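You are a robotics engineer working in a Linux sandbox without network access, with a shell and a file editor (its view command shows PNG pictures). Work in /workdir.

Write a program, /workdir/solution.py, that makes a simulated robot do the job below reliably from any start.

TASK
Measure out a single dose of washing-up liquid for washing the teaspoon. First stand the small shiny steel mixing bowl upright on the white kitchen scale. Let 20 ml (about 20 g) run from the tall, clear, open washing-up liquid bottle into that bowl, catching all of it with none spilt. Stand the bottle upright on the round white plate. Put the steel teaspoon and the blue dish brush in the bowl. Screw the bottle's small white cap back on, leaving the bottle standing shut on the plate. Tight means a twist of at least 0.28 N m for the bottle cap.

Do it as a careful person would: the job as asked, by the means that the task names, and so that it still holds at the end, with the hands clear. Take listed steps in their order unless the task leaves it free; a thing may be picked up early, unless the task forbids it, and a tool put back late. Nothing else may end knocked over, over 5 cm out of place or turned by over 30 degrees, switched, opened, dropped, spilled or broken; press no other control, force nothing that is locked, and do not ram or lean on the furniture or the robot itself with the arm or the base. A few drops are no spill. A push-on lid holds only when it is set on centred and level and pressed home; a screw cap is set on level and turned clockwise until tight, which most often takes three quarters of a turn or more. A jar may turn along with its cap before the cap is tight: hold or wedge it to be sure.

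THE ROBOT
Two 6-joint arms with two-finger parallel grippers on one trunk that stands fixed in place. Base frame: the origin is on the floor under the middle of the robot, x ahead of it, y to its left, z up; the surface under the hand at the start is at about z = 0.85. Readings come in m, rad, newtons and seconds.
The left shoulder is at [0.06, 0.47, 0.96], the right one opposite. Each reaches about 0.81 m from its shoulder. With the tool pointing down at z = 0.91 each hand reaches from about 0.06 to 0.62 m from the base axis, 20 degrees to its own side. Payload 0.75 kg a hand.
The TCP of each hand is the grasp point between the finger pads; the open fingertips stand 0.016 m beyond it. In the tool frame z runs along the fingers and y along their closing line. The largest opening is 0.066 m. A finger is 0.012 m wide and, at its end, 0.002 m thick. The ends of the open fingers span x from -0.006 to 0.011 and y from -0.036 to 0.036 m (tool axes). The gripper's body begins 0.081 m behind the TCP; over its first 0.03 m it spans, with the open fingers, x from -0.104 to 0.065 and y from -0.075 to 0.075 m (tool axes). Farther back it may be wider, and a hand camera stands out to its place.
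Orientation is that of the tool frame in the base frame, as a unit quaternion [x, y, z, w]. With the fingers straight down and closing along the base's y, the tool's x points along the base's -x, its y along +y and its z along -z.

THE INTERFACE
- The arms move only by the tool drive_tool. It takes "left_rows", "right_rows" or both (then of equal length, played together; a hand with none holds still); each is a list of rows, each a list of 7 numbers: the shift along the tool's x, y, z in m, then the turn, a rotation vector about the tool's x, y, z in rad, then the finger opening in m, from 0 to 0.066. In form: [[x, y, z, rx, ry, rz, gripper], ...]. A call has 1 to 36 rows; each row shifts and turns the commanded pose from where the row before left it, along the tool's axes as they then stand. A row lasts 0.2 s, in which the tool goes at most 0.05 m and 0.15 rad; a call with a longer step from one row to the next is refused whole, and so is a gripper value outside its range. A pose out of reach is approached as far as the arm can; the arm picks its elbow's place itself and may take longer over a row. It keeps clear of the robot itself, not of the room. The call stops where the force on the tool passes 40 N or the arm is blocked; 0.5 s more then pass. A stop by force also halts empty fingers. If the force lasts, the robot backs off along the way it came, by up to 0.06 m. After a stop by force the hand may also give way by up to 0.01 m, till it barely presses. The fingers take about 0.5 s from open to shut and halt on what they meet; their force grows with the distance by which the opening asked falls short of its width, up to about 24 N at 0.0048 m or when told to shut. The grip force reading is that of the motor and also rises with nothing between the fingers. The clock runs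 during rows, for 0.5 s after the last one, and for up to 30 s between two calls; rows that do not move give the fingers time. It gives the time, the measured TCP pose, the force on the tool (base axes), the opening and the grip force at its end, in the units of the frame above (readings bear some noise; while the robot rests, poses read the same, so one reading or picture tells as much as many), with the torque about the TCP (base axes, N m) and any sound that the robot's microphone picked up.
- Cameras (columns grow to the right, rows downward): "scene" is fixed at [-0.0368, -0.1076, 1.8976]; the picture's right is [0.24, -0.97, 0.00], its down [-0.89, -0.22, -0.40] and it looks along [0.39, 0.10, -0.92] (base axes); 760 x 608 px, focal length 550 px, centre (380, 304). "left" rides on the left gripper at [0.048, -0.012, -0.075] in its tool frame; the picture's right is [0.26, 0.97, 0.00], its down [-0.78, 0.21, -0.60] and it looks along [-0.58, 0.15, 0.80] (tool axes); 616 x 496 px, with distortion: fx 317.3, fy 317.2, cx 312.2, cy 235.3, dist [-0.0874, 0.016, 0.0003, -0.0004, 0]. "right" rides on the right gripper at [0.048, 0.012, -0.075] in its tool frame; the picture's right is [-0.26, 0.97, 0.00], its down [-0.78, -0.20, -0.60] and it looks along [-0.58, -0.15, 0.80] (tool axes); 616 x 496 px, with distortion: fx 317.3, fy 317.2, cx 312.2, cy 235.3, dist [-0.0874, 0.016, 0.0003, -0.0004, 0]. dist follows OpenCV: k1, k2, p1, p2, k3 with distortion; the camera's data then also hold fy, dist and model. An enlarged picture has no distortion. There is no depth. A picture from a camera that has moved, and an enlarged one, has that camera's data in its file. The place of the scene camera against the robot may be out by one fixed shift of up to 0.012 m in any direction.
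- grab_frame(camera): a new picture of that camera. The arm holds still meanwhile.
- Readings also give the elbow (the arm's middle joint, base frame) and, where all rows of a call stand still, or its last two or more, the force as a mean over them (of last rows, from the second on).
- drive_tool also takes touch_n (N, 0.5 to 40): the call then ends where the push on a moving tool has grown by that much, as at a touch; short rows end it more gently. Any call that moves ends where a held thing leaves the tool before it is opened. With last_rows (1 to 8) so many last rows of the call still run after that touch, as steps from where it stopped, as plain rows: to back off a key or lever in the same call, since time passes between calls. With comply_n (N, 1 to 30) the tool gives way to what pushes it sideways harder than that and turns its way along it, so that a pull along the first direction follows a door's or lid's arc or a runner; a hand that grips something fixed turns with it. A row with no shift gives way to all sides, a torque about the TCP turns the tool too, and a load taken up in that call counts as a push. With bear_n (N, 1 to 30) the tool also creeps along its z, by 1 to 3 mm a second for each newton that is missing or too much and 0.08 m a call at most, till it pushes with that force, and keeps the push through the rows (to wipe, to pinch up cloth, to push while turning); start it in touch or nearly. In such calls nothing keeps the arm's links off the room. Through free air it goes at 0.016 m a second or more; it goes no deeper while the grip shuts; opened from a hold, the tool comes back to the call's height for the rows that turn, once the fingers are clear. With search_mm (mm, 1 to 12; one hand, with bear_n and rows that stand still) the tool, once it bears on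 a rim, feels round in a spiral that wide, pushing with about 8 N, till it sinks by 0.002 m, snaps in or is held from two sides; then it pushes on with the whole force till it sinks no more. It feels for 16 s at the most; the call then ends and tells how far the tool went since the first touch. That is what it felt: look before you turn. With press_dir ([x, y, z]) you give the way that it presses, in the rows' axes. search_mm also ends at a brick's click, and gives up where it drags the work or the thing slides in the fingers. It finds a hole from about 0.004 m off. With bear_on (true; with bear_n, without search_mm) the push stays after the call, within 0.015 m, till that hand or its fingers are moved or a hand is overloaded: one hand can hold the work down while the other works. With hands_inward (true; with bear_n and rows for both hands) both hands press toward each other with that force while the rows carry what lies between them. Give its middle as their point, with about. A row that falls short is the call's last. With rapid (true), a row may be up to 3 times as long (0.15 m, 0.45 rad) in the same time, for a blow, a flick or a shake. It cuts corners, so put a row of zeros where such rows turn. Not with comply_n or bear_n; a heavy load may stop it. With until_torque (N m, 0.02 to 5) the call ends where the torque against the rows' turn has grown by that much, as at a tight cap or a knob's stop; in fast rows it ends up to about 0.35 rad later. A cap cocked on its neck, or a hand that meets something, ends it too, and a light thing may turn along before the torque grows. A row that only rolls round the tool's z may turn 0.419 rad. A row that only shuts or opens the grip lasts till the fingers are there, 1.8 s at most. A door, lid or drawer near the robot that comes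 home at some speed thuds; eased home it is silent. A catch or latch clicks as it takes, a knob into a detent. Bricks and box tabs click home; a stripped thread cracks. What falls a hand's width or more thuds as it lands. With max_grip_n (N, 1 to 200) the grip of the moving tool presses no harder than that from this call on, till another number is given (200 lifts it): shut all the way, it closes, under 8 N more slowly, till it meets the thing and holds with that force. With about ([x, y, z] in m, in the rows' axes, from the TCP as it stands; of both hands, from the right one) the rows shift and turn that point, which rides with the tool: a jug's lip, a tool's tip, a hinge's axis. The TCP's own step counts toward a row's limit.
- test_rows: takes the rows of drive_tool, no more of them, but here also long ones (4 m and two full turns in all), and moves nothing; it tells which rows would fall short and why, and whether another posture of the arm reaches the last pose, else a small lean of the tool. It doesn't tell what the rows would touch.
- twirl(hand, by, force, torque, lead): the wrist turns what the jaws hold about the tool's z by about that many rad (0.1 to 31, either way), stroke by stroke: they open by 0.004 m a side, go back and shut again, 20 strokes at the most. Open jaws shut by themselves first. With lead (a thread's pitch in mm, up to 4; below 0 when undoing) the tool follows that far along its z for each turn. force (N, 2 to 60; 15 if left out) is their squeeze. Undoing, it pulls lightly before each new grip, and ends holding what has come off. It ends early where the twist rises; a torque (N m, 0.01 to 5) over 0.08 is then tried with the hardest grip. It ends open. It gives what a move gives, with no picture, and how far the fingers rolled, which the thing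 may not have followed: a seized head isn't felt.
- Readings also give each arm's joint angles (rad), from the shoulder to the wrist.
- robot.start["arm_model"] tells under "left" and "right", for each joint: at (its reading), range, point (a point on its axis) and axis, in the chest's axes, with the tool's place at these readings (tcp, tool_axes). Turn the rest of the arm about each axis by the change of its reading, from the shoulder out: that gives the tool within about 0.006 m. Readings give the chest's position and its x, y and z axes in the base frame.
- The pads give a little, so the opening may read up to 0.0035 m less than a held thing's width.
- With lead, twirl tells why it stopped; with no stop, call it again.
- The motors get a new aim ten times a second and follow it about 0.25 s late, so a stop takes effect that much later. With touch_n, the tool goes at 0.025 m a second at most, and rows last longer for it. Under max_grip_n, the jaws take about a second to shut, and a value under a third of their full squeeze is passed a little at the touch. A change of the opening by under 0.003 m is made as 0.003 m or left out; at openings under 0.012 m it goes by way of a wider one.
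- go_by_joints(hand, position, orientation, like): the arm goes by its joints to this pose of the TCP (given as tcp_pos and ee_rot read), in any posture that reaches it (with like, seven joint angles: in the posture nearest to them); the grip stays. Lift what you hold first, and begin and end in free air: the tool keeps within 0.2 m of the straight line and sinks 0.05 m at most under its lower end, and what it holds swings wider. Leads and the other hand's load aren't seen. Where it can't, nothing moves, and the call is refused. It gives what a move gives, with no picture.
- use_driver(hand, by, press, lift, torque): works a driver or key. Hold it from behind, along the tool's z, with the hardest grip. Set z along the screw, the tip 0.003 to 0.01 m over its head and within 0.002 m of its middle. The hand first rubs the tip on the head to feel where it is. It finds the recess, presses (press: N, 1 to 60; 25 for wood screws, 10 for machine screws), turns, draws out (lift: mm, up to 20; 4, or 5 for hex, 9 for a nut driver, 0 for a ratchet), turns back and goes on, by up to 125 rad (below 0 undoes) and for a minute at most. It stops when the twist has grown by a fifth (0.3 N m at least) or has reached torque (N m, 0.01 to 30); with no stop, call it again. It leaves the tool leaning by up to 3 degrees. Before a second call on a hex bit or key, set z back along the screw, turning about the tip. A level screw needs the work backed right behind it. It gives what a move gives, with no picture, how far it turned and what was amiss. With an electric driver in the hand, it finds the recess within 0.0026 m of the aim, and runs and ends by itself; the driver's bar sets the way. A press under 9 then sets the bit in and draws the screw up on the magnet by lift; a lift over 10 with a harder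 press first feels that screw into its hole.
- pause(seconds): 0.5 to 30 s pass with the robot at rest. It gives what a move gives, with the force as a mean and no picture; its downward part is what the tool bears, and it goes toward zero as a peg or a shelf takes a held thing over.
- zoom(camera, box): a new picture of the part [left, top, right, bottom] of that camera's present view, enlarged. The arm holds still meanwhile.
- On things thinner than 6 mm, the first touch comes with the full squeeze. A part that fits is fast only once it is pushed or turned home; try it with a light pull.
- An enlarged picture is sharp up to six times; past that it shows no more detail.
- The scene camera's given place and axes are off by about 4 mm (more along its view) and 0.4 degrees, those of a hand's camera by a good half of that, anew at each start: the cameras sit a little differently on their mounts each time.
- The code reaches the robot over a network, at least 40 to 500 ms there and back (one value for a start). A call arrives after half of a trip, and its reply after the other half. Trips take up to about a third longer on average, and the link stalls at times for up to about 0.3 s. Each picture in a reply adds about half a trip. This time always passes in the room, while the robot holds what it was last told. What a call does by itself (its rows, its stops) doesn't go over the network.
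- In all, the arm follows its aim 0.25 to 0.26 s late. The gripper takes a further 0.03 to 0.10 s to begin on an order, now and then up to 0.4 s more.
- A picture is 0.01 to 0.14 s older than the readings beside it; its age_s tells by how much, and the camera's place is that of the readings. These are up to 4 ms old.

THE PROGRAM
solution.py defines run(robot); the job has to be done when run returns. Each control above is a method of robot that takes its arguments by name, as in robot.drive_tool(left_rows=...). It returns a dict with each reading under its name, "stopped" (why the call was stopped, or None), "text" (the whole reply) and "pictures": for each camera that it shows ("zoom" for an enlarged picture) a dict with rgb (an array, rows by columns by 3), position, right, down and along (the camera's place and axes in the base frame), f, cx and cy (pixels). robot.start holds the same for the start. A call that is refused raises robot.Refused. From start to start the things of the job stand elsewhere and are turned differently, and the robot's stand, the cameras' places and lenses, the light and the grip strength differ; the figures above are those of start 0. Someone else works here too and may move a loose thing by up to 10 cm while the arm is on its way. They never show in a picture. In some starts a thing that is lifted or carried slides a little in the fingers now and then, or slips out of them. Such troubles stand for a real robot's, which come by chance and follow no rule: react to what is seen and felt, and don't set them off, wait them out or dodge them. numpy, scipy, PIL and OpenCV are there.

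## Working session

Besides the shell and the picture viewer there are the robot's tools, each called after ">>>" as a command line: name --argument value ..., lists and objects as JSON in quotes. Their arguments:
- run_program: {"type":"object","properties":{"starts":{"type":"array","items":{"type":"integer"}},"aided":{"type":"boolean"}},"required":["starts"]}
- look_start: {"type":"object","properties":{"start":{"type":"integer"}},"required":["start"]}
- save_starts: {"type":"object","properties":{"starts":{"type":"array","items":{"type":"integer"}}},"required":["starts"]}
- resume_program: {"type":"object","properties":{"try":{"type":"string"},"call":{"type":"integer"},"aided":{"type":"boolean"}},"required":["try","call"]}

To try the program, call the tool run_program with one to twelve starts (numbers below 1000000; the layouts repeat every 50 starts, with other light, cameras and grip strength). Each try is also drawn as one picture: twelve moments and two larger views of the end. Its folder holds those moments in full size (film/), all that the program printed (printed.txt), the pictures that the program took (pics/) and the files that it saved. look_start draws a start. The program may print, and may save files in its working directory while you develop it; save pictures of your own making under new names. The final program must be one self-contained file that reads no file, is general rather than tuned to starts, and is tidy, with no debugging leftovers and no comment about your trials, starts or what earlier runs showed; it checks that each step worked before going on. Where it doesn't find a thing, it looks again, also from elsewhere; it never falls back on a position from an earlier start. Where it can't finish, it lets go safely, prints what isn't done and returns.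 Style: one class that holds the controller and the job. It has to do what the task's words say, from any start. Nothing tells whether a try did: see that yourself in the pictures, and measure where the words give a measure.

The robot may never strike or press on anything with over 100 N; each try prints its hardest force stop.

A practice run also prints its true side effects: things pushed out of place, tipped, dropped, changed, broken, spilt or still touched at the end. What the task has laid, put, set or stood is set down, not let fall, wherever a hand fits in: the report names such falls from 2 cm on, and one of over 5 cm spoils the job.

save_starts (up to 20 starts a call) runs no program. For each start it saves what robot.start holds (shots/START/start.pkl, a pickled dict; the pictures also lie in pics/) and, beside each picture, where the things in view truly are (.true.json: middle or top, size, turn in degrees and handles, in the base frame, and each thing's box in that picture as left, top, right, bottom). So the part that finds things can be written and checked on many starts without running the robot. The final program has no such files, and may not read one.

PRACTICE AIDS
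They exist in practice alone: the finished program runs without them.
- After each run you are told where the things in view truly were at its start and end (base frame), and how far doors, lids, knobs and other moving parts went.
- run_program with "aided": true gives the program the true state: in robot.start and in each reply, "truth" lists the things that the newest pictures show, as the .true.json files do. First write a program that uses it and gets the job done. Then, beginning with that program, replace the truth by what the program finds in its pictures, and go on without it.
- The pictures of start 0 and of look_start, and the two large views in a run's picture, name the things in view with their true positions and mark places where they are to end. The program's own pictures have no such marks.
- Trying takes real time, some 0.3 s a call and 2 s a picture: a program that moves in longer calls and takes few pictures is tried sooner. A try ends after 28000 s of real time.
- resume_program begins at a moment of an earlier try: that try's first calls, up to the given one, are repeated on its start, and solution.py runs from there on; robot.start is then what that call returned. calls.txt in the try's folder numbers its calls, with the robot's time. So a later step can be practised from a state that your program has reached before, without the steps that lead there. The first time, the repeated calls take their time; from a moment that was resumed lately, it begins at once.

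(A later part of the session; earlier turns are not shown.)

```bash
cd /workdir && cat src/a_head.py src/b_motion.py
```

```text
"""Dose 20 g of washing-up liquid into the bowl on the scale, add spoon and brush, and cap the bottle on the plate."""
import contextlib
import itertools

import cv2
import numpy as np
from scipy.optimize import least_squares
from scipy.sparse.csgraph import dijkstra
from scipy.spatial.transform import Rotation

UP = np.array([0.0, 0.0, 1.0])
DEG = np.pi / 180
HANDS = ("left", "right")

# The arms: shoulders, link lengths, joint directions and joint ranges.
SHOULDER = {"left": np.array([0.06, 0.47, 0.96]), "right": np.array([0.06, -0.47, 0.96])}
SIDE = {"left": 1, "right": -1}
SIGN = {"left": np.array([-1.0, 1, 1, -1, 1, -1]), "right": np.ones(6)}
UPPER_ARM, UPPER_BEND, FOREARM, HAND = np.hypot(0.3, 0.06), np.arctan2(0.06, 0.3), 0.3, 0.2
LOWEST = np.array([-3.054, -1.815, 0.035, -3.054, -1.832, -3.054])
HIGHEST = np.array([3.054, 1.221, 3.106, 3.054, 2.199, 3.054])
OPEN = 0.066
HOUSING = [[0, -0.055, -0.092, 0.024], [0, 0.055, -0.092, 0.024], [0, 0, -0.11, 0.04], [0, 0, -0.16, 0.04],
           [0.045, 0, -0.095, 0.03], [-0.07, 0, -0.105, 0.036]]

# Heights and sizes of the things, in m.
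COUNTER, HEADROOM = 0.85, 1.55
PAN_HEIGHT, DISPLAY = 0.018, np.array([-0.104, 0.0, 0.018])
PLATE_RADIUS, PLATE_FLOOR = 0.0995, 0.006
BOWL_RADIUS = 0.103
BOWL_INSIDE = np.array([[0.0, 0.044, 0.066, 0.082, 0.092, 0.098, 0.105], [0.002, 0.003, 0.016, 0.036, 0.06, 0.1, 0.1]])
BOTTLE_HEIGHT, CAP_DEPTH = 0.293, 0.017
DOSE, TIGHT = 20, 0.28

# Balls (x, y, z, radius) that fill each thing, in its own frame: on what it stands, x along its length.
BALLS = {
    "scale": [[x, y, -0.042, 0.06] for x in (-0.07, 0.034) for y in (-0.028, 0.028)],
    "plate": [[0, 0, -0.08, 0.1]],
    "bowl": [[across * np.cos(a), across * np.sin(a), z, radius] for across, z, radius, count in
             ((0.1, 0.096, 0.004, 36), (0.088, 0.05, 0.008, 18), (0.062, 0.016, 0.008, 12))
             for a in np.arange(count) * 2 * np.pi / count],
    "bottle": [[x, 0, z, 0.023] for x in (-0.02, 0.02) for z in np.arange(0.023, 0.23, 0.033)]
              + [[0, 0, 0.245, 0.025], [0, 0, 0.278, 0.015]],
    "cap": [[0, 0, 0.017, 0.017], [0, 0, 0.033, 0.011]],
    "spoon": [[x, 0, 0.0105 + 0.1 * x, 0.004] for x in np.arange(-0.067, 0.03, 0.012)]
             + [[0.045, -0.006, 0.008, 0.008], [0.045, 0.006, 0.008, 0.008], [0.064, 0, 0.008, 0.005]],
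    "brush": [[x, 0, 0.021 + 0.11 * x, 0.01] for x in np.arange(-0.115, 0.08, 0.0125)]
              + [[0.1 + x, y, z, 0.008] for x, y in ((0.017, 0), (0, 0.017), (0, -0.017), (-0.017, 0)) for z in (0.008, 0.031)],
}

# For each thing: the height of its middle, how far around it a picture has to reach, how far its edges move as it turns.
FRAMES = {"scale": (0.018, 0.17, 0.09), "plate": (0.02, 0.135, 0), "bowl": (0.1, 0.14, 0), "bottle": (0.16, 0.14, 0.018),
          "cap": (0.02, 0.05, 0), "spoon": (0.008, 0.1, 0.055), "brush": (0.02, 0.16, 0.1)}
# The turn after which it looks the same, the grain at which it is searched for, and the fit that makes it certain in a search.
PERIODS = {"scale": 2 * np.pi, "plate": 1e-9, "bowl": 1e-9, "bottle": np.pi, "cap": 1e-9, "spoon": 2 * np.pi, "brush": 2 * np.pi}
GRAINS = {"scale": 0.003, "plate": 0.004, "bowl": 0.003, "bottle": 0.002, "cap": 0.0017, "spoon": 0.002, "brush": 0.004}
CERTAIN = {"scale": 0.4, "plate": 0.48, "bowl": 0.42, "bottle": 0.46, "cap": 0.53, "spoon": 0.46, "brush": 0.5}
# So much less is enough where it was last seen.
EXPECTED = 0.09
# The finger gaps between which it is held.
GAPS = {"bowl": (0.0015, 0.016), "bottle": (0.032, 0.047), "neck": (0.007, 0.032), "cap": (0.026, 0.036),
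        "spoon": (0.001, 0.014), "brush": (0.008, 0.028)}
# For each handle: where it is taken, how high the fingertips stay, the best lean of the hand, and the fingers' opening.
HANDLES = {"spoon": (-0.04, 0, 30 * DEG, 0.025), "brush": (-0.01, 0.007, -20 * DEG, 0.045)}

# What the cameras look for. BODIES are stacks of ovals (height, half length, half width), of which the silhouette shows.
# RINGS (x, y, z, radius) and OUTLINES (x, half width, z) are sharp edges.
BODIES = {
    "bottle": [[0, 0.001, 0.001], [0, 0.0404, 0.0205], [0.008, 0.0422, 0.0216], [0.06, 0.0428, 0.0225], [0.12, 0.0415, 0.022],
               [0.16, 0.0403, 0.0213], [0.195, 0.0385, 0.0202], [0.23, 0.034, 0.0185], [0.255, 0.0259, 0.017],
               [0.2756, 0.0142, 0.0142], [0.292, 0.0132, 0.0132]],
    "cap": [[0, 0.001, 0.001], [0, 0.0165, 0.0165], [0.023, 0.016, 0.016]],
}
RINGS = {"scale": [[-0.104, -0.055, 0.02, 0.009]], "plate": [[0, 0, 0.019, 0.0992]],
         "bowl": [[0, 0, 0.099, 0.103], [0, 0, 0.099, 0.098]], "bottle": [[0, 0, 0.292, 0.0118]],
         "mouth": [[0, 0, 0, 0.0124], [0, 0, -0.019, 0.0124]], "cap": [[0, 0, 0.0227, 0.0163], [0, 0, 0.0414, 0.0105]],
         "brush": [[0.104, 0, 0.032, 0.0205]]}
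OUTLINES = {
    "scale": [[[-0.128, 0, 0.017], [-0.128, 0.065, 0.017], [-0.122, 0.079, 0.017], [-0.108, 0.085, 0.017], [0.072, 0.085, 0.017],
               [0.086, 0.079, 0.017], [0.092, 0.065, 0.017], [0.092, 0, 0.017]],
              [[-0.116, 0, 0.018], [-0.116, 0.03, 0.018], [-0.092, 0.03, 0.018], [-0.092, 0, 0.018]]],
    "spoon": [[[-0.0705, 0, 0.002], [-0.0685, 0.0034, 0.002], [-0.065, 0.0041, 0.0023], [-0.03, 0.0032, 0.0065], [0, 0.002, 0.011],
               [0.015, 0.002, 0.013], [0.022, 0.0027, 0.011], [0.026, 0.0065, 0.01], [0.032, 0.0117, 0.0095], [0.04, 0.0142, 0.009],
               [0.047, 0.0144, 0.009], [0.056, 0.0126, 0.009], [0.064, 0.0084, 0.01], [0.068, 0.004, 0.01], [0.069, 0, 0.01]]],
    "brush": [[[-0.123, 0, 0.007], [-0.121, 0.0057, 0.007], [-0.114, 0.0105, 0.006], [-0.06, 0.0122, 0.009], [-0.03, 0.0112, 0.0145],
               [0, 0.009, 0.02], [0.035, 0.0074, 0.028], [0.07, 0.0087, 0.032], [0.086, 0.01, 0.032]]],
}
OUTLINES["upturned spoon"] = [[[x, y, 0.0145 - z - 0.065 * x] for x, y, z in OUTLINES["spoon"][0]]]

# The back and the right end of the counter are taken up: posts (x, y, radius, height), seen from the scale.
TAKEN = ([(0.265, y, 0.1, 0.095) for y in np.arange(-0.6, 0.7, 0.1)] + [(0.45, y, 0.13, 0.35) for y in np.arange(-0.9, 0.8, 0.15)]
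         + [(0.06, -0.7, 0.07, 0.1), (0.06, -0.82, 0.07, 0.1), (0.26, -0.75, 0.12, 0.28), (0.3, 0.52, 0.15, 0.18)])
FRONT_EDGE, FREE_DEPTH = -0.268, 0.06

# The digits 0 to 9 of the scale's display: how much ink lies in each of 8 by 5 cells.
DIGITS = np.array([list(map(int, digit)) for digit in (
    "1797167276940589404994049850586828517961", "1692087920329200292002920019201394388877",
    "2798277287310670039302950295007833498877", "1798277286210660178101585110498727828972",
    "0059001990055911819154191967984449300191", "5889476210752208999443068000498627738971",
    "0698258264841109799397068850495827717971", "7789944367001930057001930049100670007600",
    "2798277176850663878158376940498606838982", "1797177286940588506949879011485628528971")]) / 9

# The map of the counter: one cell a millimetre, rows toward the robot, columns to its right.
MAP_CORNER, MAP_SHAPE, CELL = np.array([0.80, 0.70]), (560, 1400), 0.001

# How far the cameras and the joints' zeros may be out: scene camera (turn, shift), then for
# each hand its six joints and its camera's mount (turn, shift).
SPREAD = np.r_[[0.007] * 3, [0.008] * 3,
               np.tile([0.013, 0.006, 0.008, 0.042, 0.035, 0.038] + [0.003] * 3 + [0.002] * 3, 2)]

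# The outlines of the open fingertips in the left hand's picture (the right one's is its mirror
# image) when the camera sits as given, and their middles in the tool frame.
TIP_OUTLINES = np.array([[[122.1, 147.1], [211.3, 139.0], [209.0, 170.1], [167.6, 248.7]],
                         [[420.0, 301.9], [403.5, 215.8], [416.4, 190.4], [484.1, 228.1]]])
TIP_MIDDLES = np.array([[0.005, -0.036, 0.003], [0.005, 0.036, 0.003]])


class Job:
    """The controller of the two arms and the job that they do."""

    def __init__(self, robot):
        self.robot = robot
        self.reading = dict(robot.start)
        self.cameras = {name: self.view(name, picture) for name, picture in robot.start["pictures"].items()}
        self.errors = np.zeros(len(SPREAD))
        self.sightings = []
        self.tips = {}
        self.marks = None
        self.shapes = {}
        self.command = {hand: self.read_joints(hand) for hand in HANDS}
        self.in_step = {hand: True for hand in HANDS}
        self.trim = {hand: np.zeros((2, 6)) for hand in HANDS}
        self.grip = {hand: OPEN for hand in HANDS}
        self.load = {hand: np.zeros((0, 4)) for hand in HANDS}
        self.obstacles = {"shoulders": [(x, y, 0.08, z + 0.03) for x, y, z in SHOULDER.values()]}
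        self.found = {}
        self.held = {}
        self.taken_at = {}
        self.empty_weight = self.weight = self.plate_home = None
        self.cap_tight = False

    # ------------------------------------------------------------------ geometry

    @staticmethod
    def turn(vector):
        return Rotation.from_rotvec(vector).as_matrix()

    @staticmethod
    def turn_vector(matrix):
        return Rotation.from_matrix(matrix).as_rotvec()

    @staticmethod
    def about_y(angle):
        c, s = np.cos(angle), np.sin(angle)
        return np.array([[c, 0, s], [0, 1, 0], [-s, 0, c]])

    @staticmethod
    def about_z(angle):
        c, s = np.cos(angle), np.sin(angle)
        return np.array([[c, -s, 0], [s, c, 0], [0, 0, 1]])

    @staticmethod
    def heading(angle):
        return np.array([np.cos(angle), np.sin(angle), 0.0])

    @staticmethod
    def bearing(vector):
        return np.arctan2(vector[1], vector[0])

    @staticmethod
    def wrap(angle, period=2 * np.pi):
        return (angle + period / 2) % period - period / 2

    @staticmethod
    def at_height(point, z):
        return np.array([point[0], point[1], z])

    @staticmethod
    def apart(a, b):
        return float(np.hypot(a[0] - b[0], a[1] - b[1]))

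    def tool(self, azimuth, pitch, roll=0.0):
        """Tool axes with the fingers along the azimuth, pitched down; without roll the camera is underneath."""
        return self.about_z(azimuth) @ self.about_y(np.pi / 2 + pitch) @ self.about_z(roll)

    # ------------------------------------------------------------------ the arm's model

    def links(self, hand, q):
        """Elbow, wrist, TCP and tool axes at the joint angles q."""
        q = q * SIGN[hand]
        swing = self.about_z(q[0])
        elbow = SHOULDER[hand] + UPPER_ARM * swing @ self.about_y(q[1] + UPPER_BEND)[:, 2]
        axes = swing @ self.about_y(q[1] + q[2])
        wrist = elbow + FOREARM * axes[:, 2]
        axes = axes @ self.about_z(q[3]) @ self.about_y(q[4]) @ self.about_z(q[5])
        return elbow, wrist, wrist + HAND * axes[:, 2], axes

    def forward(self, hand, q):
        return self.links(hand, q)[2:]

    def postures(self, hand, point, axes, margin=0.03):
        """The joint angles, at most two sets, that bring the tool to a pose."""
        wrist = point - HAND * axes[:, 2] - SHOULDER[hand]
        far = np.linalg.norm(wrist)
        if not 0.1 < far < UPPER_ARM + FOREARM - 0.0005:
            return []
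        swing, slant = self.bearing(wrist), np.arccos(wrist[2] / far)
        upper = slant - np.arccos((UPPER_ARM ** 2 + far ** 2 - FOREARM ** 2) / (2 * UPPER_ARM * far)) - UPPER_BEND
        fore = slant + np.arccos((FOREARM ** 2 + far ** 2 - UPPER_ARM ** 2) / (2 * FOREARM * far))
        rest = (self.about_z(swing) @ self.about_y(fore)).T @ axes
        first, bend = np.arctan2(rest[1, 2], rest[0, 2]), np.arccos(np.clip(rest[2, 2], -1, 1))
        last = np.arctan2(rest[2, 1], -rest[2, 0])
        wrists = ((first, bend, last), (self.wrap(first + np.pi), -bend, self.wrap(last + np.pi)))
        both = [np.array([swing, upper, fore - upper, *angles]) * SIGN[hand] for angles in wrists]
        return [q for q in both if self.slack(hand, q) > margin]

    def slack(self, hand, q):
        """How far the nearest joint is from the end of its range."""
        read = q - self.zeros(hand)
        return min((read - LOWEST).min(), (HIGHEST - read).min())

    def zeros(self, hand, errors=None):
        """What has to be added to the joint readings to give the true angles."""
        first = 6 + 12 * HANDS.index(hand)
        return (self.errors if errors is None else errors)[first:first + 6]

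    def read_joints(self, hand):
        return np.array(self.reading[hand + "_joint angles"], float)[[0, 1, 3, 4, 5, 6]]

    def joints(self, hand):
        return self.read_joints(hand) + self.zeros(hand)

    def pose(self, hand):
        """Where the tool truly is."""
        point, axes = self.forward(hand, self.joints(hand))
        return point + self.reading[hand + "_tcp_pos"] - self.forward(hand, self.read_joints(hand))[0], axes

    def gap(self, hand):
        return self.reading[hand + "_finger_gap"]

    def holds(self, hand):
        return self.held[hand][0] if hand in self.held else None

    def play(self, hand, q):
        """How far each joint stays off its command when it was last moved upward (row 0) or downward (row 1)."""
        elbow, wrist, point, _ = self.links(hand, q)
        outward = self.heading(q[0] * SIGN[hand][0])
        torque = outward @ (8.1 * elbow + 9.2 * wrist + 3.1 * point - 20.4 * SHOULDER[hand])
        usual = [[-2, 1.6 * torque - 6.5, -3, -3.6, -5, -4], [3, 4.2 * torque + 15, 14, 3.9, 5, 4]]
        return np.array(usual) / 1000 + self.trim[hand]

    # ------------------------------------------------------------------ paths

    def trace(self, hand, poses, q=None, step=0.02, turn=0.1):
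        """Joint angles, one set a row, along straight lines through the poses; None if the arm can't follow."""
        q = self.joints(hand) if q is None else q
        start, path = self.forward(hand, q), []
        for point, axes in poses:
            twist = self.turn_vector(start[1].T @ axes)
            count = int(max(np.linalg.norm(point - start[0]) / step, np.linalg.norm(twist) / turn)) + 1
            for share in np.arange(1, count + 1) / count:
                choices = self.postures(hand, start[0] + share * (point - start[0]), start[1] @ self.turn(share * twist), 0.01)
                if not choices:
                    return None
                nearest = min(choices, key=lambda choice: np.abs(choice - q).max())
                if np.abs(nearest - q).max() > 0.9:
                    return None
                path += self.sweep(q, nearest, 0.2)
                q = nearest
            start = point, axes
        return path

    @staticmethod
    def sweep(start, end, step=0.1):
        """Joint angles, one set a row, along a straight line in joint space."""
        count = int(np.abs((end - start) / step).max()) + 1
        return [start + (end - start) * (k + 1) / count for k in range(count)]

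    def gripper(self, hand):
        """Balls (x, y, z, radius) in the tool frame that fill what is held, the fingertips and the rest of the hand."""
        half = max(self.grip[hand], 0.01) / 2
        fingers = [[0.002, side * (half + out), z, radius] for out, z, radius in
                   ((0.002, 0.01, 0.007), (0.008, -0.02, 0.012), (0.016, -0.05, 0.018)) for side in (-1, 1)]
        return np.vstack([self.load[hand], fingers, HOUSING])

    def body(self, hand, q):
        """Balls that fill the gripper and the forearm at the joint angles q."""
        elbow, wrist, point, axes = self.links(hand, q)
        balls = self.gripper(hand)
        balls[:, :3] = point + balls[:, :3] @ axes.T
        return np.vstack([balls, np.c_[np.linspace(wrist, elbow, 6), np.full(6, 0.04)]])

    def clearances(self, hand, path, touch=()):
        """At each posture of a path, the room between the arm and the counter, the things and the other arm.

        The fingertips and what they hold may touch the things named."""
        balls = np.array([self.body(hand, q) for q in path])
        x, y, z, radius = np.moveaxis(balls, -1, 0)
        rooms = {"counter": z - COUNTER, "ceiling": HEADROOM - z}
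        for name, posts in self.obstacles.items():
            a, b, across, top = np.transpose(posts)[:, :, None, None]
            rooms[name] = np.sqrt((np.sqrt((x - a) ** 2 + (y - b) ** 2) - across).clip(0) ** 2 + (z - top).clip(0) ** 2).min(0)
        other = HANDS[1 - HANDS.index(hand)]
        for k, ball in enumerate(self.body(other, self.joints(other))):
            rooms[k] = np.linalg.norm(balls[..., :3] - ball[:3], axis=2) - ball[3] - 0.02
        for name in set(touch) & set(rooms):
            rooms[name][:, :2 + len(self.load[hand])] = np.inf
        return (np.min(list(rooms.values()), axis=0) - radius).min(1)

    def clearance(self, hand, path, touch=()):
        return self.clearances(hand, path, touch).min()

    def spills(self, hand, path):
        """Whether a path tips the open bottle too far."""
        return self.holds(hand) == "bottle" and any(self.forward(hand, q)[1][2] @ self.held[hand][2][:, 2] < 0.85 for q in path)

    def choose(self, hand, options, touch=(), suits=None, from_here=False):
        """The best of the options (cost, poses) that the arm can follow: the posture to begin in, and the poses."""
        here, best = self.joints(hand), (np.inf, None, None)
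        for cost, poses in sorted(options, key=lambda option: option[0]):
            if cost >= best[0]:
                break
            for q in [here] if from_here else self.postures(hand, *poses[0]):
                path = self.trace(hand, poses, q, 0.03, 0.2) if suits is None or suits(q) else None
                if path is None:
                    continue
                room = self.clearance(hand, path, touch)
                slack, elbow = min(self.slack(hand, step) for step in path), min(step[2] for step in path)
                total = (cost + 60 * max(0.018 - room, 0) + 4 * max(0.15 - slack, 0) + 3 * max(0.85 - elbow, 0)
                         + (0.15 if hand in self.held else 0.03) * np.abs(q - here).max())
                if room > 0.002 and elbow > 0.4 and total < best[0]:
                    best = total, q, poses
        if best[1] is None:
            raise RuntimeError(f"the {hand} arm has no way to do it")
        return best[1:]

    def can(self, hand, options, *more):
        """Whether the arm can follow one of the options."""
        try:
            return bool(self.choose(hand, options, *more))
        except RuntimeError:
            return False

    def waypoints(self, hand, start, goal, count):
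        """Postures that a way between two postures might go through: withdrawn, raised and scattered ones."""
        nodes, chance = [], np.random.default_rng(count)
        for q in (start, goal):
            point, axes = self.forward(hand, q)
            inward = -self.heading(self.bearing(point - SHOULDER[hand]))
            for shift in (0.05 * UP, 0.1 * UP + 0.05 * inward, -0.05 * axes[:, 2], 0.03 * UP - 0.1 * axes[:, 2],
                          0.06 * UP + 0.14 * inward):
                nodes += (self.trace(hand, [(point + shift, axes)], q, 0.05) or [])[-1:]
        for share in chance.uniform(-0.2, 1.2, count).clip(0, 1):
            bend = chance.uniform([-0.7, -0.8, -0.9, -0.3, -0.5, 0], [0.7, 0.15, 0.5, 0.3, 0.5, 0])
            q = start + share * (goal - start) + chance.uniform(0.2, (count / 90) ** 0.4) * bend
            if self.holds(hand) == "bottle":
                axes = self.tool(q[0] * SIGN[hand][0] + chance.normal(0, 0.7), 0)
                nodes += self.postures(hand, self.links(hand, q)[1] + HAND * axes[:, 2], axes)
            else:
                nodes.append(q)
        return nodes

    def route(self, hand, goal, count=90):
        """The shortest free path to a posture through a net of waypoints."""
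        start = self.joints(hand)
        nodes = np.array([start, goal, *self.waypoints(hand, start, goal, count)])
        room = np.array([min(self.clearance(hand, [q]), 0.035) * (self.slack(hand, q) > 0) for q in nodes])
        room[2:][(room[2:] < max(min(0.03, *room[:2]), 0.003)) | (nodes[2:, 2] < min(0.85, *nodes[:2, 2]) - 0.1)] = -np.inf
        pace = np.array([0.06, 0.06, 0.07, 0.13, 0.12, 0.14]) * (0.7 if len(self.load[hand]) else 1)
        changes = np.abs(nodes[:, None] - nodes)
        cost = 3 + np.linalg.norm(changes / pace, axis=2)
        cost[np.isinf(room)] = cost[:, np.isinf(room)] = 0
        wrist_straightens = np.outer(nodes[:, 4], nodes[:, 4]) < 0.1 * changes[..., 4] + 0.01
        cost[wrist_straightens & (changes[..., 3] > 1.2 * changes[..., 4] + 0.05)] = 0
        free = {}
        for _ in range(5 * count):
            before = dijkstra(cost, indices=0, return_predecessors=True)[1]
            if before[1] < 0:
                break
            way = [1]
            while way[0]:
                way.insert(0, before[way[0]])
            for a, b in zip(way, way[1:]):
                if (a, b) not in free:
                    path = self.sweep(nodes[a], nodes[b], pace)
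                    ends = np.minimum(room[a] + 0.003 * np.arange(len(path)), room[b] + 0.003 * np.arange(len(path))[::-1])
                    if self.spills(hand, path) or (self.clearances(hand, path) < np.minimum(ends - 0.004, 0.03)).any():
                        cost[a, b] = cost[b, a] = 0
                        break
                    free[a, b] = path
            else:
                return [q for edge in zip(way, way[1:]) for q in free[edge]]
        if count > 300:
            raise RuntimeError(f"the {hand} arm has no free way")
        return self.route(hand, goal, 2 * count)

    # ------------------------------------------------------------------ moving

    def ask(self, control, **arguments):
        reply = getattr(self.robot, control)(**arguments)
        self.reading.update(reply)
        return reply

    def rows(self, hand, start, end):
        """The rows that take the commanded pose from one set of joint angles to another."""
        (point, axes), (to_point, to_axes) = self.forward(hand, start), self.forward(hand, end)
        shift, twist = axes.T @ (to_point - point), self.turn_vector(axes.T @ to_axes)
        if np.linalg.norm(shift) < 0.049 and np.linalg.norm(twist) < 0.148:
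            return [[*map(float, shift), *map(float, twist), float(self.grip[hand])]]
        return self.rows(hand, start, (start + end) / 2) + self.rows(hand, (start + end) / 2, end)

    def drive(self, hand, path, free=True, caution=1.0, after=None):
        """Follow a path of true joint angles, commanding past each joint's play. In free air, learn that play."""
        if not self.in_step[hand]:
            self.fall_in_step(hand)
        last = self.read_joints(hand) if after is None else after - self.zeros(hand)
        begin, behind, rows = last, last - self.command[hand], []
        moved = np.zeros(6)
        for q in path:
            aim = q - self.zeros(hand)
            change, play = aim - last, self.play(hand, q)
            behind = behind + (np.where(change > 0, *play) - behind) * caution * (1 - np.exp(-np.abs(change) / 0.002))
            moved = np.where(change * moved >= 0, moved + change, change)
            command = np.clip(aim - behind, LOWEST + 0.002, HIGHEST - 0.002)
            rows += self.rows(hand, self.command[hand], command)
            self.command[hand], last = command, aim
        for first in range(0, len(rows), 36):
            stopped = self.ask("drive_tool", **{hand + "_rows": rows[first:first + 36]})["stopped"]
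            if stopped:
                self.in_step[hand] = False
                return stopped
        if free:
            now = self.read_joints(hand)
            miss = now - self.command[hand] - np.where(moved > 0, *self.play(hand, path[-1]))
            for joint in np.nonzero((np.abs(moved) > 0.003) & (np.abs(now - begin) > 0.002))[0]:
                self.trim[hand][int(moved[joint] < 0), joint] += 0.6 * np.clip(miss[joint], -0.02, 0.02)
        return None

    def fall_in_step(self, hand):
        """After a stop the commanded pose is unknown: command one outright that leaves the arm where it is."""
        read = self.read_joints(hand)
        command = np.clip(read - self.play(hand, read).mean(0), LOWEST + 0.01, HIGHEST - 0.01)
        point, axes = self.forward(hand, command)
        self.ask("go_by_joints", hand=hand, position=point.tolist(), like=np.insert(command, 2, 0).tolist(),
                 orientation=Rotation.from_matrix(axes).as_quat().tolist())
        self.command[hand], self.in_step[hand] = command, True

    def settle(self, hand, point, axes, within=0.0015):
        """Take out what is left of the tool's error, sparing the sticky shoulder where the other joints can do it."""
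        def error(pose):
            return np.r_[point - pose[0], 0.12 * self.turn_vector(axes @ pose[1].T)]

        for _ in range(8):
            off = error(self.pose(hand))
            if np.linalg.norm(off[:3]) < within and np.linalg.norm(off[3:]) < 1.3 * within:
                return
            q = self.joints(hand)
            here = error(self.forward(hand, q))
            slopes = np.array([here - error(self.forward(hand, q + 1e-4 * joint)) for joint in np.eye(6)]).T / 1e-4
            effort = np.array([0.02, 0.03, 0.03, 0.02, 0.02, 0.02])
            change = np.linalg.solve(slopes.T @ slopes + np.diag(effort ** 2), slopes.T @ off)
            if abs(change[1]) < 0.005:
                effort[1] = 10
                change = np.linalg.solve(slopes.T @ slopes + np.diag(effort ** 2), slopes.T @ off)
            if self.drive(hand, [q + change], caution=0.85):
                return

    def line(self, hand, poses, step):
        path = self.trace(hand, poses, step=step)
        if path is None:
            raise RuntimeError(f"the {hand} arm can't follow its line")
        return path

    def follow(self, hand, path, free=True, after=None):
        """Drive along a path, and tell whether that went in one go.

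        A nearly straight arm reads its joints' friction as a great force, so there it goes on after a stop by force."""
        for stops in range(6):
            stopped = self.drive(hand, path, free, after=after)
            if not stopped:
                return stops == 0
            q = self.joints(hand)
            if "force" not in stopped or q[2] > 0.95:
                break
            nearest = np.abs(path - q).max(1).argmin()
            path, after = self.sweep(q, path[nearest], 0.02) + path[nearest + 1:], None
        raise RuntimeError(f"the {hand} arm was {stopped}")

    def move(self, hand, *poses, step=0.012, within=None, free=True):
        """Take the tool along straight lines through the poses."""
        self.follow(hand, self.line(hand, poses, step), free)
        if within:
            self.settle(hand, *poses[-1], within)

    def lower(self, hand, point, axes, above, below, within=0.003):
        """Let the tool down in steps, from above a point to below it, until something bears it. Tells whether something does."""
        self.move(hand, (point + above * UP, axes), within=within)
        path, heights = [self.joints(hand)] + self.line(hand, [(point - below * UP, axes)], 0.003), []
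        for last, q in zip(path, path[1:]):
            if not self.follow(hand, [q], False, last):
                heights = []
            heights.append(self.pose(hand)[0][2])
            lag = heights[-1] - self.forward(hand, q)[0][2]
            if len(heights) > 2 and heights[-3] - heights[-1] < 0.0018 and lag > 0.0035:
                return True
        return False

    def roll(self, hand, angle, **options):
        """Turn the tool about its fingers from wherever it is commanded to be."""
        count = int(abs(angle) / 0.1) + 1
        self.in_step[hand] = False
        self.ask("drive_tool", **{hand + "_rows": [[0, 0, 0, 0, 0, angle / count, self.grip[hand]]] * count}, **options)

    def travel(self, hand, goal):
        """Take the arm to a posture through free air."""
        self.follow(hand, self.route(hand, goal))
        if np.abs(self.joints(hand) - goal)[3:].max() > 0.3:
            self.in_step[hand] = False
            self.follow(hand, self.route(hand, goal))

    def fingers(self, hand, opening):
        self.grip[hand] = float(np.clip(opening, 0, OPEN))
        self.ask("drive_tool", **{hand + "_rows": [[0, 0, 0, 0, 0, 0, self.grip[hand]]] * 2})

    def park(self, hand):
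        """Hold the hand beside its shoulder, out of the scene camera's way."""
        point = np.array([0.2, 0.63 * SIDE[hand], 1.16])
        goal = self.postures(hand, point, self.tool(0.85 * SIDE[hand], 90 * DEG))[0]
        if np.abs(self.joints(hand) - goal).max() > 0.15:
            self.travel(hand, goal)
```

```bash
cd /workdir && cat src/d_finding.py src/e_handling.py src/z_run.py; cat tmp/ed.py; cat tmp/sum.sh; cat dev/hooks.py; cat dev/x8.py
```

```text
    # ------------------------------------------------------------------ finding the things

    def floor(self, name, point):
        """The height on which a thing stands at a point."""
        for thing, under, reach, height in (("bowl", "scale", 0.08, PAN_HEIGHT), ("bottle", "plate", 0.06, PLATE_FLOOR),
                                            ("cap", "bottle", 0.025, BOTTLE_HEIGHT - CAP_DEPTH)):
            if name == thing and under in self.obstacles and self.apart(point, self.found[under]) < reach:
                return self.found[under][2] + height
        return COUNTER

    def spot(self, place, offset):
        """A point given in the frame of a thing at a place (x, y, z, turn)."""
        return place[:3] + np.asarray(offset) @ self.about_z(place[3]).T

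    def cap_on(self):
        return "cap" in self.found and self.found["cap"][2] > COUNTER

    def note(self, name, place):
        balls = np.array(BALLS[name])
        x, y, z = self.spot(place, balls[:, :3]).T
        self.found[name], self.obstacles[name] = place, np.c_[x, y, balls[:, 3], z + balls[:, 3]]
        if name == "bottle" and self.cap_on():
            self.note("cap", place + [0, 0, BOTTLE_HEIGHT - CAP_DEPTH, 0])
        return place

    def locate(self, name, view, near, doubt=0.15):
        """The fit and the place of a thing near a rough place, in a view or, from afar, in an enlarged one."""
        middle, frame, lever = FRAMES[name]
        place = np.r_[near[:2], self.floor(name, near), near[3]]
        centre, expected = place[:3] + middle * UP, place
        if np.linalg.norm(centre - view["position"]) > 0.001 * view["f"]:
            view, expected = self.enlarge(view, centre, frame), None
        coarse, fine = (0.001, 0.0005) if name == "spoon" else (0.0015, 0.0006)
        rough, sharp = (self.edge_view(view, name, centre, grain, doubt) for grain in (coarse, fine))
        matches = []
        for turn in np.arange(0, 180, 30) * DEG if name == "bottle" and expected is None else [0]:
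            first = self.match(name, rough, place + [0, 0, 0, turn], 0.016, 0.3, 0.8 * coarse, expected)[1]
            matches.append(self.match(name, sharp, first, 1.5 * coarse, 1.5 * coarse / max(lever, 0.001), 0.8 * fine, expected))
        return max(matches, key=lambda match: match[0] + 0.025 * (match is matches[0]))

    def search(self, name, camera):
        """The fit and the place of the best match for a thing anywhere on the counter, in a new picture.

        The back of the counter is cluttered, so the likely places at its front are looked at first."""
        view, swing = self.grab(camera), 0.1 if name == "scale" else np.pi
        edges = self.edge_view(view, name, np.array([0.48, view["position"][1], COUNTER + FRAMES[name][0]]), GRAINS[name], 1)
        front = self.found["scale"][0] + FRONT_EDGE if "scale" in self.found else 0.3
        tiles = itertools.product(front + np.arange(0.033, 0.42, 0.066), np.arange(-0.69, 0.56, 0.066))
        likely = [self.match(name, edges, np.array([*tile, COUNTER, 0]), 0.033, swing, 1.5 * GRAINS[name])
                  for tile in tiles if camera == "scene" or self.apart(tile, view["position"]) < 0.45]
        best = (-np.inf, None)
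        for _, place in sorted(likely, key=lambda match: 0.25 * match[1][0] - match[0])[:7]:
            match = self.locate(name, view, place, 0.5 if name in ("spoon", "bottle") else 0.15)
            best = max(best, match, key=lambda match: match[0])
            if best[0] > CERTAIN[name] + 0.08:
                break
        return best

    def lookouts(self, hand, aim):
        """Poses from which a hand's camera has a wide, free view of the counter around a point."""
        for swing, pitch, far in itertools.product((0, -0.5, 0.5), (90, 75, 60, 45), (0.38, 0.3)):
            axes = self.tool(self.bearing(aim - SHOULDER[hand]) + swing, pitch * DEG)
            yield abs(swing) + 0.01 * (90 - pitch) - 4 * (far - 0.38), [(aim - axes @ [-0.04, 0, far], axes)]

    def looks(self, name, cameras):
        """One look for a thing after another: where it was, all over the counter, with the free arms aside, from their hands."""
        for camera in cameras if name in self.found else ():
            fit, place = self.locate(name, self.cameras[camera] if camera == "scene" else self.grab(camera), self.found[name])
            yield fit + EXPECTED, place
        yield self.search(name, "scene")
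        hands = [hand for hand in HANDS if self.grip[hand] > 0]
        for hand in hands:
            self.park(hand)
        fit, guess = self.search(name, "scene")
        yield fit, guess
        last = self.found.get(name, self.found.get("bottle", guess))[:2]
        aims = sorted(itertools.product((0.36, 0.56), (-0.55, -0.25, 0.05, 0.35)), key=lambda aim: self.apart(aim, last))
        for aim in [guess] * int(fit + EXPECTED > CERTAIN[name]) + [last] + aims[:4] if hands and self.sightings else ():
            aim = self.at_height(aim, COUNTER)
            hand = min(hands, key=lambda hand: self.apart(aim, SHOULDER[hand]))
            if self.can(hand, self.lookouts(hand, aim)):
                self.travel(hand, self.choose(hand, self.lookouts(hand, aim))[0])
                match = self.search(name, hand)
                self.park(hand)
                yield match

    def find(self, name, cameras=("scene",)):
        """The place (x, y, z, turn) of a thing as it is seen now."""
        for fit, place in self.looks(name, cameras):
            if fit > CERTAIN[name]:
                return self.note(name, place)
        raise RuntimeError(f"the {name} isn't to be seen")

    def known(self, name):
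        """The place at which a thing was last seen or left."""
        return self.found[name] if name in self.found else self.find(name)

    def find_held_cap(self):
        """Where the middle of the cap's lower edge lies in the frame of the right tool. The cap may have slid or swung."""
        view = self.grab("right")
        point, axes = self.pose("right")
        edges = self.edge_view(view, "cap", point, 0.0004)
        across, best = np.arange(-0.012, 0.0121, 0.0003), (0.3, None)
        for depth, swing in itertools.product(np.arange(0.012, 0.034, 0.0005), np.arange(-16, 17, 2) * DEG):
            turn = axes @ self.about_y(swing) * [1, -1, -1]
            from_cap = dict(edges, position=(edges["position"] - point - depth * axes[:, 2]) @ turn, axes=turn.T @ edges["axes"])
            fits = self.fits("cap", from_cap, np.zeros(4), np.c_[across, 0 * across])
            if fits.max() > best[0]:
                best = fits.max(), np.array([across[fits.argmax()], 0, depth])
        if best[1] is None:
            raise RuntimeError("the cap doesn't sit straight in the hand")
        return best[1]

    def find_mouth(self, rough, axes):
        """Hold the cap beside the bottle's mouth at two places, and find the neck's faint rings in both of the hand's pictures."""
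        ticks = np.arange(-0.012, 0.0121, 0.0003)
        shifts, fits = np.stack(np.meshgrid(ticks, ticks), -1).reshape(-1, 2), 0
        for side in (-0.012, 0.012):
            self.move("right", (rough + 0.018 * UP - axes @ (self.held["right"][1] + [0.03, side, 0]), axes))
            view = self.enlarge(self.grab("right"), rough, 0.04)
            fits += self.fits("mouth", self.edge_view(view, "mouth", rough + 0.01 * UP, 0.0004), np.r_[rough, 0], shifts) / 2
        if fits.max() < 0.25:
            raise RuntimeError("the bottle's mouth isn't to be seen")
        return rough + [*shifts[fits.argmax()], 0]

    def read_display(self, view):
        """The number on the scale's display in an enlarged picture, or None."""
        rows, columns = np.mgrid[-130:130, -220:220] * 0.0002
        points = self.spot(self.found["scale"], DISPLAY + np.stack([-rows, -columns, 0 * rows], -1))
        grey = self.sample(self.corrected(view), points)[0].mean(-1)
        _, labels, boxes, _ = cv2.connectedComponentsWithStats((grey < 0.42 * np.median(grey)).astype(np.uint8))
        number = ""
        for label in np.argsort(boxes[:, 0]):
            x, y, width, height, _ = boxes[label]
            if 50 < height < 85 and 30 < width < 65 and abs(y + height / 2 - 130) < 60:
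                ink = cv2.resize(np.float32(labels[y:y + height, x:x + width] == label), (5, 8), interpolation=cv2.INTER_AREA)
                misfits = np.sqrt(((DIGITS - ink.ravel()) ** 2).mean(1))
                number += str(misfits.argmin()) if misfits.min() < 0.2 else "?"
        return int(number[:-1]) if number[:-1].isdigit() else None

    def weigh(self, view, last=None):
        """What the scale shows once it has come to rest, read with the camera of a view."""
        for _ in range(8):
            weight = self.read_display(self.enlarge(view, self.spot(self.found["scale"], DISPLAY), 0.04))
            if weight is not None and weight == last:
                return weight
            last = weight
            self.ask("pause", seconds=2)
        raise RuntimeError("the scale can't be read")

    # ------------------------------------------------------------------ taking and putting

    @staticmethod
    def tip_depth(axes, opening):
        """How far the lowest corner of the fingertips lies under the TCP."""
        corners = np.array([[x, side * (opening / 2 + 0.002), 0.016] for x in (-0.006, 0.011) for side in (-1, 1)])
        return -(corners @ axes[2]).min()

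    def approach(self, hand, name, plans, touch=(), suits=None):
        """Bring the hand to the start of the best plan for a thing, and make sure of the thing's place. Gives the plan's poses."""
        cameras = ("scene", hand) if name == "bottle" or hand in self.held else (hand, "scene")
        for _ in range(4):
            planned = self.known(name)
            q, poses = self.choose(hand, plans(planned), (name, "counter", *touch), suits)
            self.travel(hand, q)
            seen = self.find(name, cameras)
            turned = self.wrap(seen[3] - planned[3], PERIODS[name])
            if name == "bottle" and abs(turned) < 0.55:  # Its outline hardly shows so small a turn.
                turned = 0
            if self.apart(seen, planned) < 0.008 and abs(turned) < 0.12:
                self.note(name, np.r_[seen[:3], planned[3] + turned])
                if np.abs(self.joints(hand) - q).max() > 0.15:
                    self.travel(hand, q)
                turn = self.about_z(turned)
                return [(seen[:3] + turn @ (point - planned[:3]), turn @ axes) for point, axes in poses]
        raise RuntimeError(f"the {name} doesn't stay where it is seen")

    def approach_open(self, hand, name, grips, opening=OPEN, suits=None):
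        self.grip[hand] = opening
        return self.approach(hand, name, grips, suits=suits)

    def check_grip(self, hand, name):
        if not GAPS[name][0] < self.gap(hand) < GAPS[name][1]:
            raise RuntimeError(f"the {name} isn't held")

    def grasp(self, hand, name):
        self.fingers(hand, 0)
        self.check_grip(hand, name)

    def lift(self, hand, name, height):
        """Shut the fingers on a thing and raise it. The bottle tapers, so they close if it slides down."""
        self.taken_at[name] = point, axes = self.pose(hand)
        self.grasp(hand, name)
        place, balls, gap = self.found[name], np.array(BALLS[name]), self.gap(hand)
        self.held[hand] = name, axes.T @ (place[:3] - point), axes.T @ self.about_z(place[3])
        self.load[hand] = np.c_[(self.spot(place, balls[:, :3]) - point) @ axes, balls[:, 3]]
        del self.obstacles[name]
        self.move(hand, (point + height * UP, axes), free=False)
        self.check_grip(hand, name)
        if name == "bottle" and self.gap(hand) < gap - 0.00065:
            raise RuntimeError("the bottle has slid in the fingers")

    def holding_at(self, hand, point, yaw):
        """The tool's pose that has the held thing standing at a point, turned by yaw."""
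        _, offset, turn = self.held[hand]
        axes = self.about_z(yaw) @ turn.T
        return point - axes @ offset, axes

    def part_with(self, hand):
        """Stop counting the held thing as part of the hand, and note where it is left."""
        name, offset, turn = self.held.pop(hand)
        point, axes = self.pose(hand)
        point, self.load[hand] = point + axes @ offset, np.zeros((0, 4))
        self.note(name, np.r_[point[:2], self.floor(name, point), self.bearing(axes @ turn[:, 0])])

    def let_go(self, hand, wider, *shifts):
        """Open the fingers wider and take the hand away by the first of the shifts that is free, or else by the freest."""
        if hand in self.held:
            self.part_with(hand)
        self.fingers(hand, self.gap(hand) + wider)
        point, axes = self.pose(hand)
        paths = [path for path in (self.trace(hand, [(point + shift, axes)], step=0.012) for shift in shifts) if path]
        rooms = [self.clearances(hand, path, [*self.found, "counter"]).clip(None, 0.01).mean() for path in paths]
        if paths:
            self.follow(hand, paths[np.argmax(rooms - 0.001 * np.arange(len(paths)))], free=False)

    def put_back(self, hand):
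        """Set the held thing down where it was taken. It may hang lower in the fingers than it did."""
        point, axes = self.taken_at[self.holds(hand)]
        options = [(-10 * above, [(point + above * UP, axes), (point, axes)]) for above in (0.075, 0.05)]
        q, ((over, _), _) = self.choose(hand, options, ["counter"])
        self.travel(hand, q)
        self.lower(hand, point, axes, over[2] - point[2], 0.004)

    def clear(self, hand):
        """After a mishap: put back or let go of what a hand holds, and take the hand away."""
        if hand in self.held:
            self.fingers(hand, 0)
            if self.gap(hand) > 0.001:
                self.put_back(hand)
        if self.grip[hand] == 0 or self.clearance(hand, [self.joints(hand)]) < 0.02:
            back = -self.pose(hand)[1][:, 2]
            self.let_go(hand, 0.03, 0.085 * back, 0.045 * back, 0.06 * UP, 0.02 * UP)
        self.grip[hand] = OPEN
        self.park(hand)


def run(robot):
    Job(robot).do()
import sys
def sub(f,a,b,n=1):
    p='/workdir/src/'+f; t=open(p).read()
    assert t.count(a)>=1,('missing',f,a)
    assert n==0 or t.count(a)==n,('count',t.count(a),f,a)
    open(p,'w').write(t.replace(a,b))
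def cut(f,start,end,new):
    """replace from the line that begins with start up to (not including) end"""
    p='/workdir/src/'+f; t=open(p).read()
    assert t.count(start)==1,('count',t.count(start),f,start)
    i=t.index(start); j=t.index(end,i+1) if end else len(t)
    open(p,'w').write(t[:i]+new+t[j:])
#!/bin/bash
# summary of a batch
for d in runs/$1_start*; do echo -n "${d#runs/}: W "; grep "WEIGH" $d/log.txt | awk '{printf "%s ",$5}' | tail -c 44; echo -n " T "; grep ROLL $d/log.txt | tail -4 | awk '{printf "%s ",$9}'; grep -h "^Not\|^Nothing" $d/printed.txt | tr '\n' ' '; grep -h SOUND $d/log.txt | awk '{printf "%s%s ",$1,$6}'; echo; done


import pickle, time, os, json, traceback
np.set_printoptions(precision=4, suppress=True, linewidth=220)
NAMES={'scale':'kitchen scale pan','plate':'side plate','bowl':'steel mixing bowl','bottle':'washing-up liquid bottle','cap':'bottle cap','spoon':'teaspoon','brush':'dish brush'}
class Dev(Job):
    def __init__(s, robot, state=None):
        s.lf=open('log.txt','w'); s.nv=0; s.truth={}; s.now={}; s.t0=time.time(); s.ncall=0; s.notes=[]; s.skip=0; s.nstep=0
        if state:
            s.robot=robot; s.reading=dict(robot.start); s.__dict__.update(pickle.load(open('/workdir/runs/'+state+'.pkl','rb'))); s.skip=s.nstep; s.nstep=0; s.notes=[]
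        else: super().__init__(robot); s.note_truth(robot.start)
    def log(s,*a):
        print('[%d %.1f r%.0f]'%(s.ncall,s.reading['time_s'],time.time()-s.t0),*a,file=s.lf); s.lf.flush()
    def note_truth(s,o):
        t=o.get('truth') or []
        if isinstance(t,dict): t=t.get('things',[])
        s.now={a['name']:a for a in t}; s.truth.update(s.now)
    def ask(s,control,**k):
        try: o=super().ask(control,**k)
        except s.robot.Refused as e: s.ncall+=1; s.log('REFUSED',control,str(e)[:300]); raise
        s.ncall+=1
        if control in('grab_frame','zoom'): s.note_truth(o)
        extra={a:b for a,b in k.items() if not a.endswith('rows') and a not in('position','orientation','like','box','camera')}
        if o.get('stopped'): s.notes.append('stop@%d'%s.ncall)
        if o.get('stopped') or (extra and control not in('go_by_joints','pause')): s.log('   call',control,extra,'stopped:',str(o.get('stopped'))[:100],'|',' ; '.join(l for l in o['text'].split('\n') if not l.startswith(('left','right','time_s','chest','truth','stopped')))[:300])
        for l in o['text'].split('\n'):
            if 'sound' in l.lower() or 'heard' in l.lower() or 'microphone' in l.lower(): s.log('SOUND',l[:200])
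        return o
    def view(s,camera,picture):
        v=super().view(camera,picture); s.nv+=1; v['n']=s.nv; v['file']='v%03d_%s.pkl'%(s.ncall,camera); s.lastfile=v['file']
        if picture is (s.robot.start.get('pictures') or {}).get(camera): return v
        pickle.dump(dict(view=v,errors=s.errors.copy(),truth=s.now,all=dict(s.truth),found=dict(s.found),obstacles=dict(s.obstacles),held=dict(s.held),load=dict(s.load),grip=dict(s.grip),reading={k:a for k,a in s.reading.items() if k not in('pictures','arm_model','text','truth')}),open(v['file'],'wb'))
        return v
    def state(s,h,aim=None):
        p,R=s.pose(h); L=s.reading
        e='' if aim is None else 'err %s %s'%(((p-aim[0])*1e3).round(1),(s.turn_vector(R@aim[1].T)/DEG).round(1))
        return '%s p %s %s q %s F %s T %s gap %.4f %.0f'%(h[0],p,e,s.joints(h).round(2),L[h+'_wrist_force'],L[h+'_ft_torque'],L[h+'_finger_gap'],L[h+'_grasp_force'])
    def drive(s,h,path,*a,**k):
        r=super().drive(h,path,*a,**k); s.log('  drive',len(path),s.state(h,s.forward(h,path[-1]))); return r
    def choose(s,h,options,*a,**k):
        t=time.time(); options=list(options)
        try: q,poses=super().choose(h,options,*a,**k)
        except RuntimeError: s.log('  choose NONE of',len(options),'%.1fs'%(time.time()-t)); raise
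        s.log('  choose cost %.2f best %.2f'%(next(c for c,p in options if p is poses),min(c for c,p in options)),len(options),'q',q.round(2),'room %.3f'%s.clearance(h,s.trace(h,poses,q) or [q],a[0] if a else ()),'%.1fs'%(time.time()-t)); return q,poses
    def fingers(s,h,o):
        super().fingers(h,o); s.log('  fingers',round(o,4),s.state(h))
    def learn_from(s,v):
        t=time.time(); r=super().learn_from(v); e=s.errors; k=6+12*HANDS.index(v['camera'])
        s.log('learn',v['camera'],r,[(len(a[1]),round(float(np.abs(s.mark_misses(a,e)).mean()),2)) for a in s.sightings[-4:]] if r else '','scene',(e[:3]/DEG).round(2),(e[3:6]*1e3).round(1),'zeros',(e[k:k+6]/DEG).round(2),'mount',(e[k+6:k+9]/DEG).round(2),(e[k+9:k+12]*1e3).round(1),'%.1fs'%(time.time()-t)); return r
    def off(s,name,p):
        t=s.now.get(NAMES[name])
        if not t: return ''
        c=t.get('centre') or t['top']
        return 'off %s %s'%(((p[:2]-c[:2])*1e3).round(1),'%.1f'%(s.wrap(p[3]-t['yaw']*DEG,PERIODS[name])/DEG) if len(p)>3 and name in('bottle','spoon','brush') else '')
    def locate(s,name,view,near,*a):
        t=time.time(); f,p=super().locate(name,view,near,*a)
        s.log('LOCATE',name,view['camera'],'fit %.2f'%f,'OK' if f>CERTAIN[name] else 'ok' if f+EXPECTED>CERTAIN[name] else 'LOW',p,'moved %.1f'%(s.apart(p,near)*1e3),s.off(name,p),s.lastfile,'%.1fs'%(time.time()-t)); return f,p
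    def search(s,name,camera):
        s.log('SEARCH',name,camera)
        if s.nstep>1: s.notes.append('search:%s/%s'%(name,camera))
        return super().search(name,camera)
    def tell(s,*names):
        s.log('   TRUTH',[(n,[s.truth.get(NAMES[n],{}).get(k) for k in('centre','yaw','tilt')],NAMES[n] in s.now) for n in names])
    def find_mouth(s,rough,axes):
        m=super().find_mouth(rough,axes); s.log('MOUTH rough',rough,'standing',s.found['bottle'],'found',m,s.off('bottle',m),s.lastfile); s.tell('bottle','cap'); return m
    def find_held_cap(s):
        o=super().find_held_cap(); p,R=s.pose('right'); s.log('HELDCAP',o,'planned',s.held['right'][1],s.off('cap',p+R@o),s.lastfile); return o
    def weigh(s,view,last=None):
        w=super().weigh(view,last); s.log('WEIGH',w,'q6 %.2f'%(s.joints('right')[5]/DEG)); return w
    def roll(s,h,a,**k):
        super().roll(h,a,**k); s.log('ROLL %.2f'%a,'q6 %.2f'%s.joints(h)[5],'Tz %.2f left %.2f'%(s.reading['right_ft_torque'][2],s.reading['left_ft_torque'][2]),'p',s.pose(h)[0],'gap %.4f'%s.gap(h))
        if k: s.notes.append('spiral')
    def regrip_cap(s):
        s.log('REGRIP'); super().regrip_cap()
    def clear(s,h):
        try: super().clear(h)
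        except Exception as e: s.log('CLEAR FAILED',h,traceback.format_exc()); s.notes.append('clearfail'); raise
    def attempt(s,step):
        s.nstep+=1
        if s.nstep<=s.skip: return None
        def logged():
            s.log('==== STEP',step.__name__)
            try: return step()
            except Exception as e:
                s.log('MISHAP',step.__name__,traceback.format_exc()); s.notes.append('%s@%d:%s'%(step.__name__,s.ncall,str(e)[:50])); raise
        r=super().attempt(logged)
        d={k:v for k,v in s.__dict__.items() if k not in('robot','lf','reading','t0')}
        pickle.dump(d,open('state_%s.pkl'%step.__name__,'wb')); s.log('SAVED',step.__name__,'at call',s.ncall)
        return r
    def do(s):
        try: super().do()
        finally: print('g',s.weight,s.empty_weight,' '.join(s.notes)[:400]); s.log('END',s.notes)
def run(robot):
    Dev(robot).do()
```

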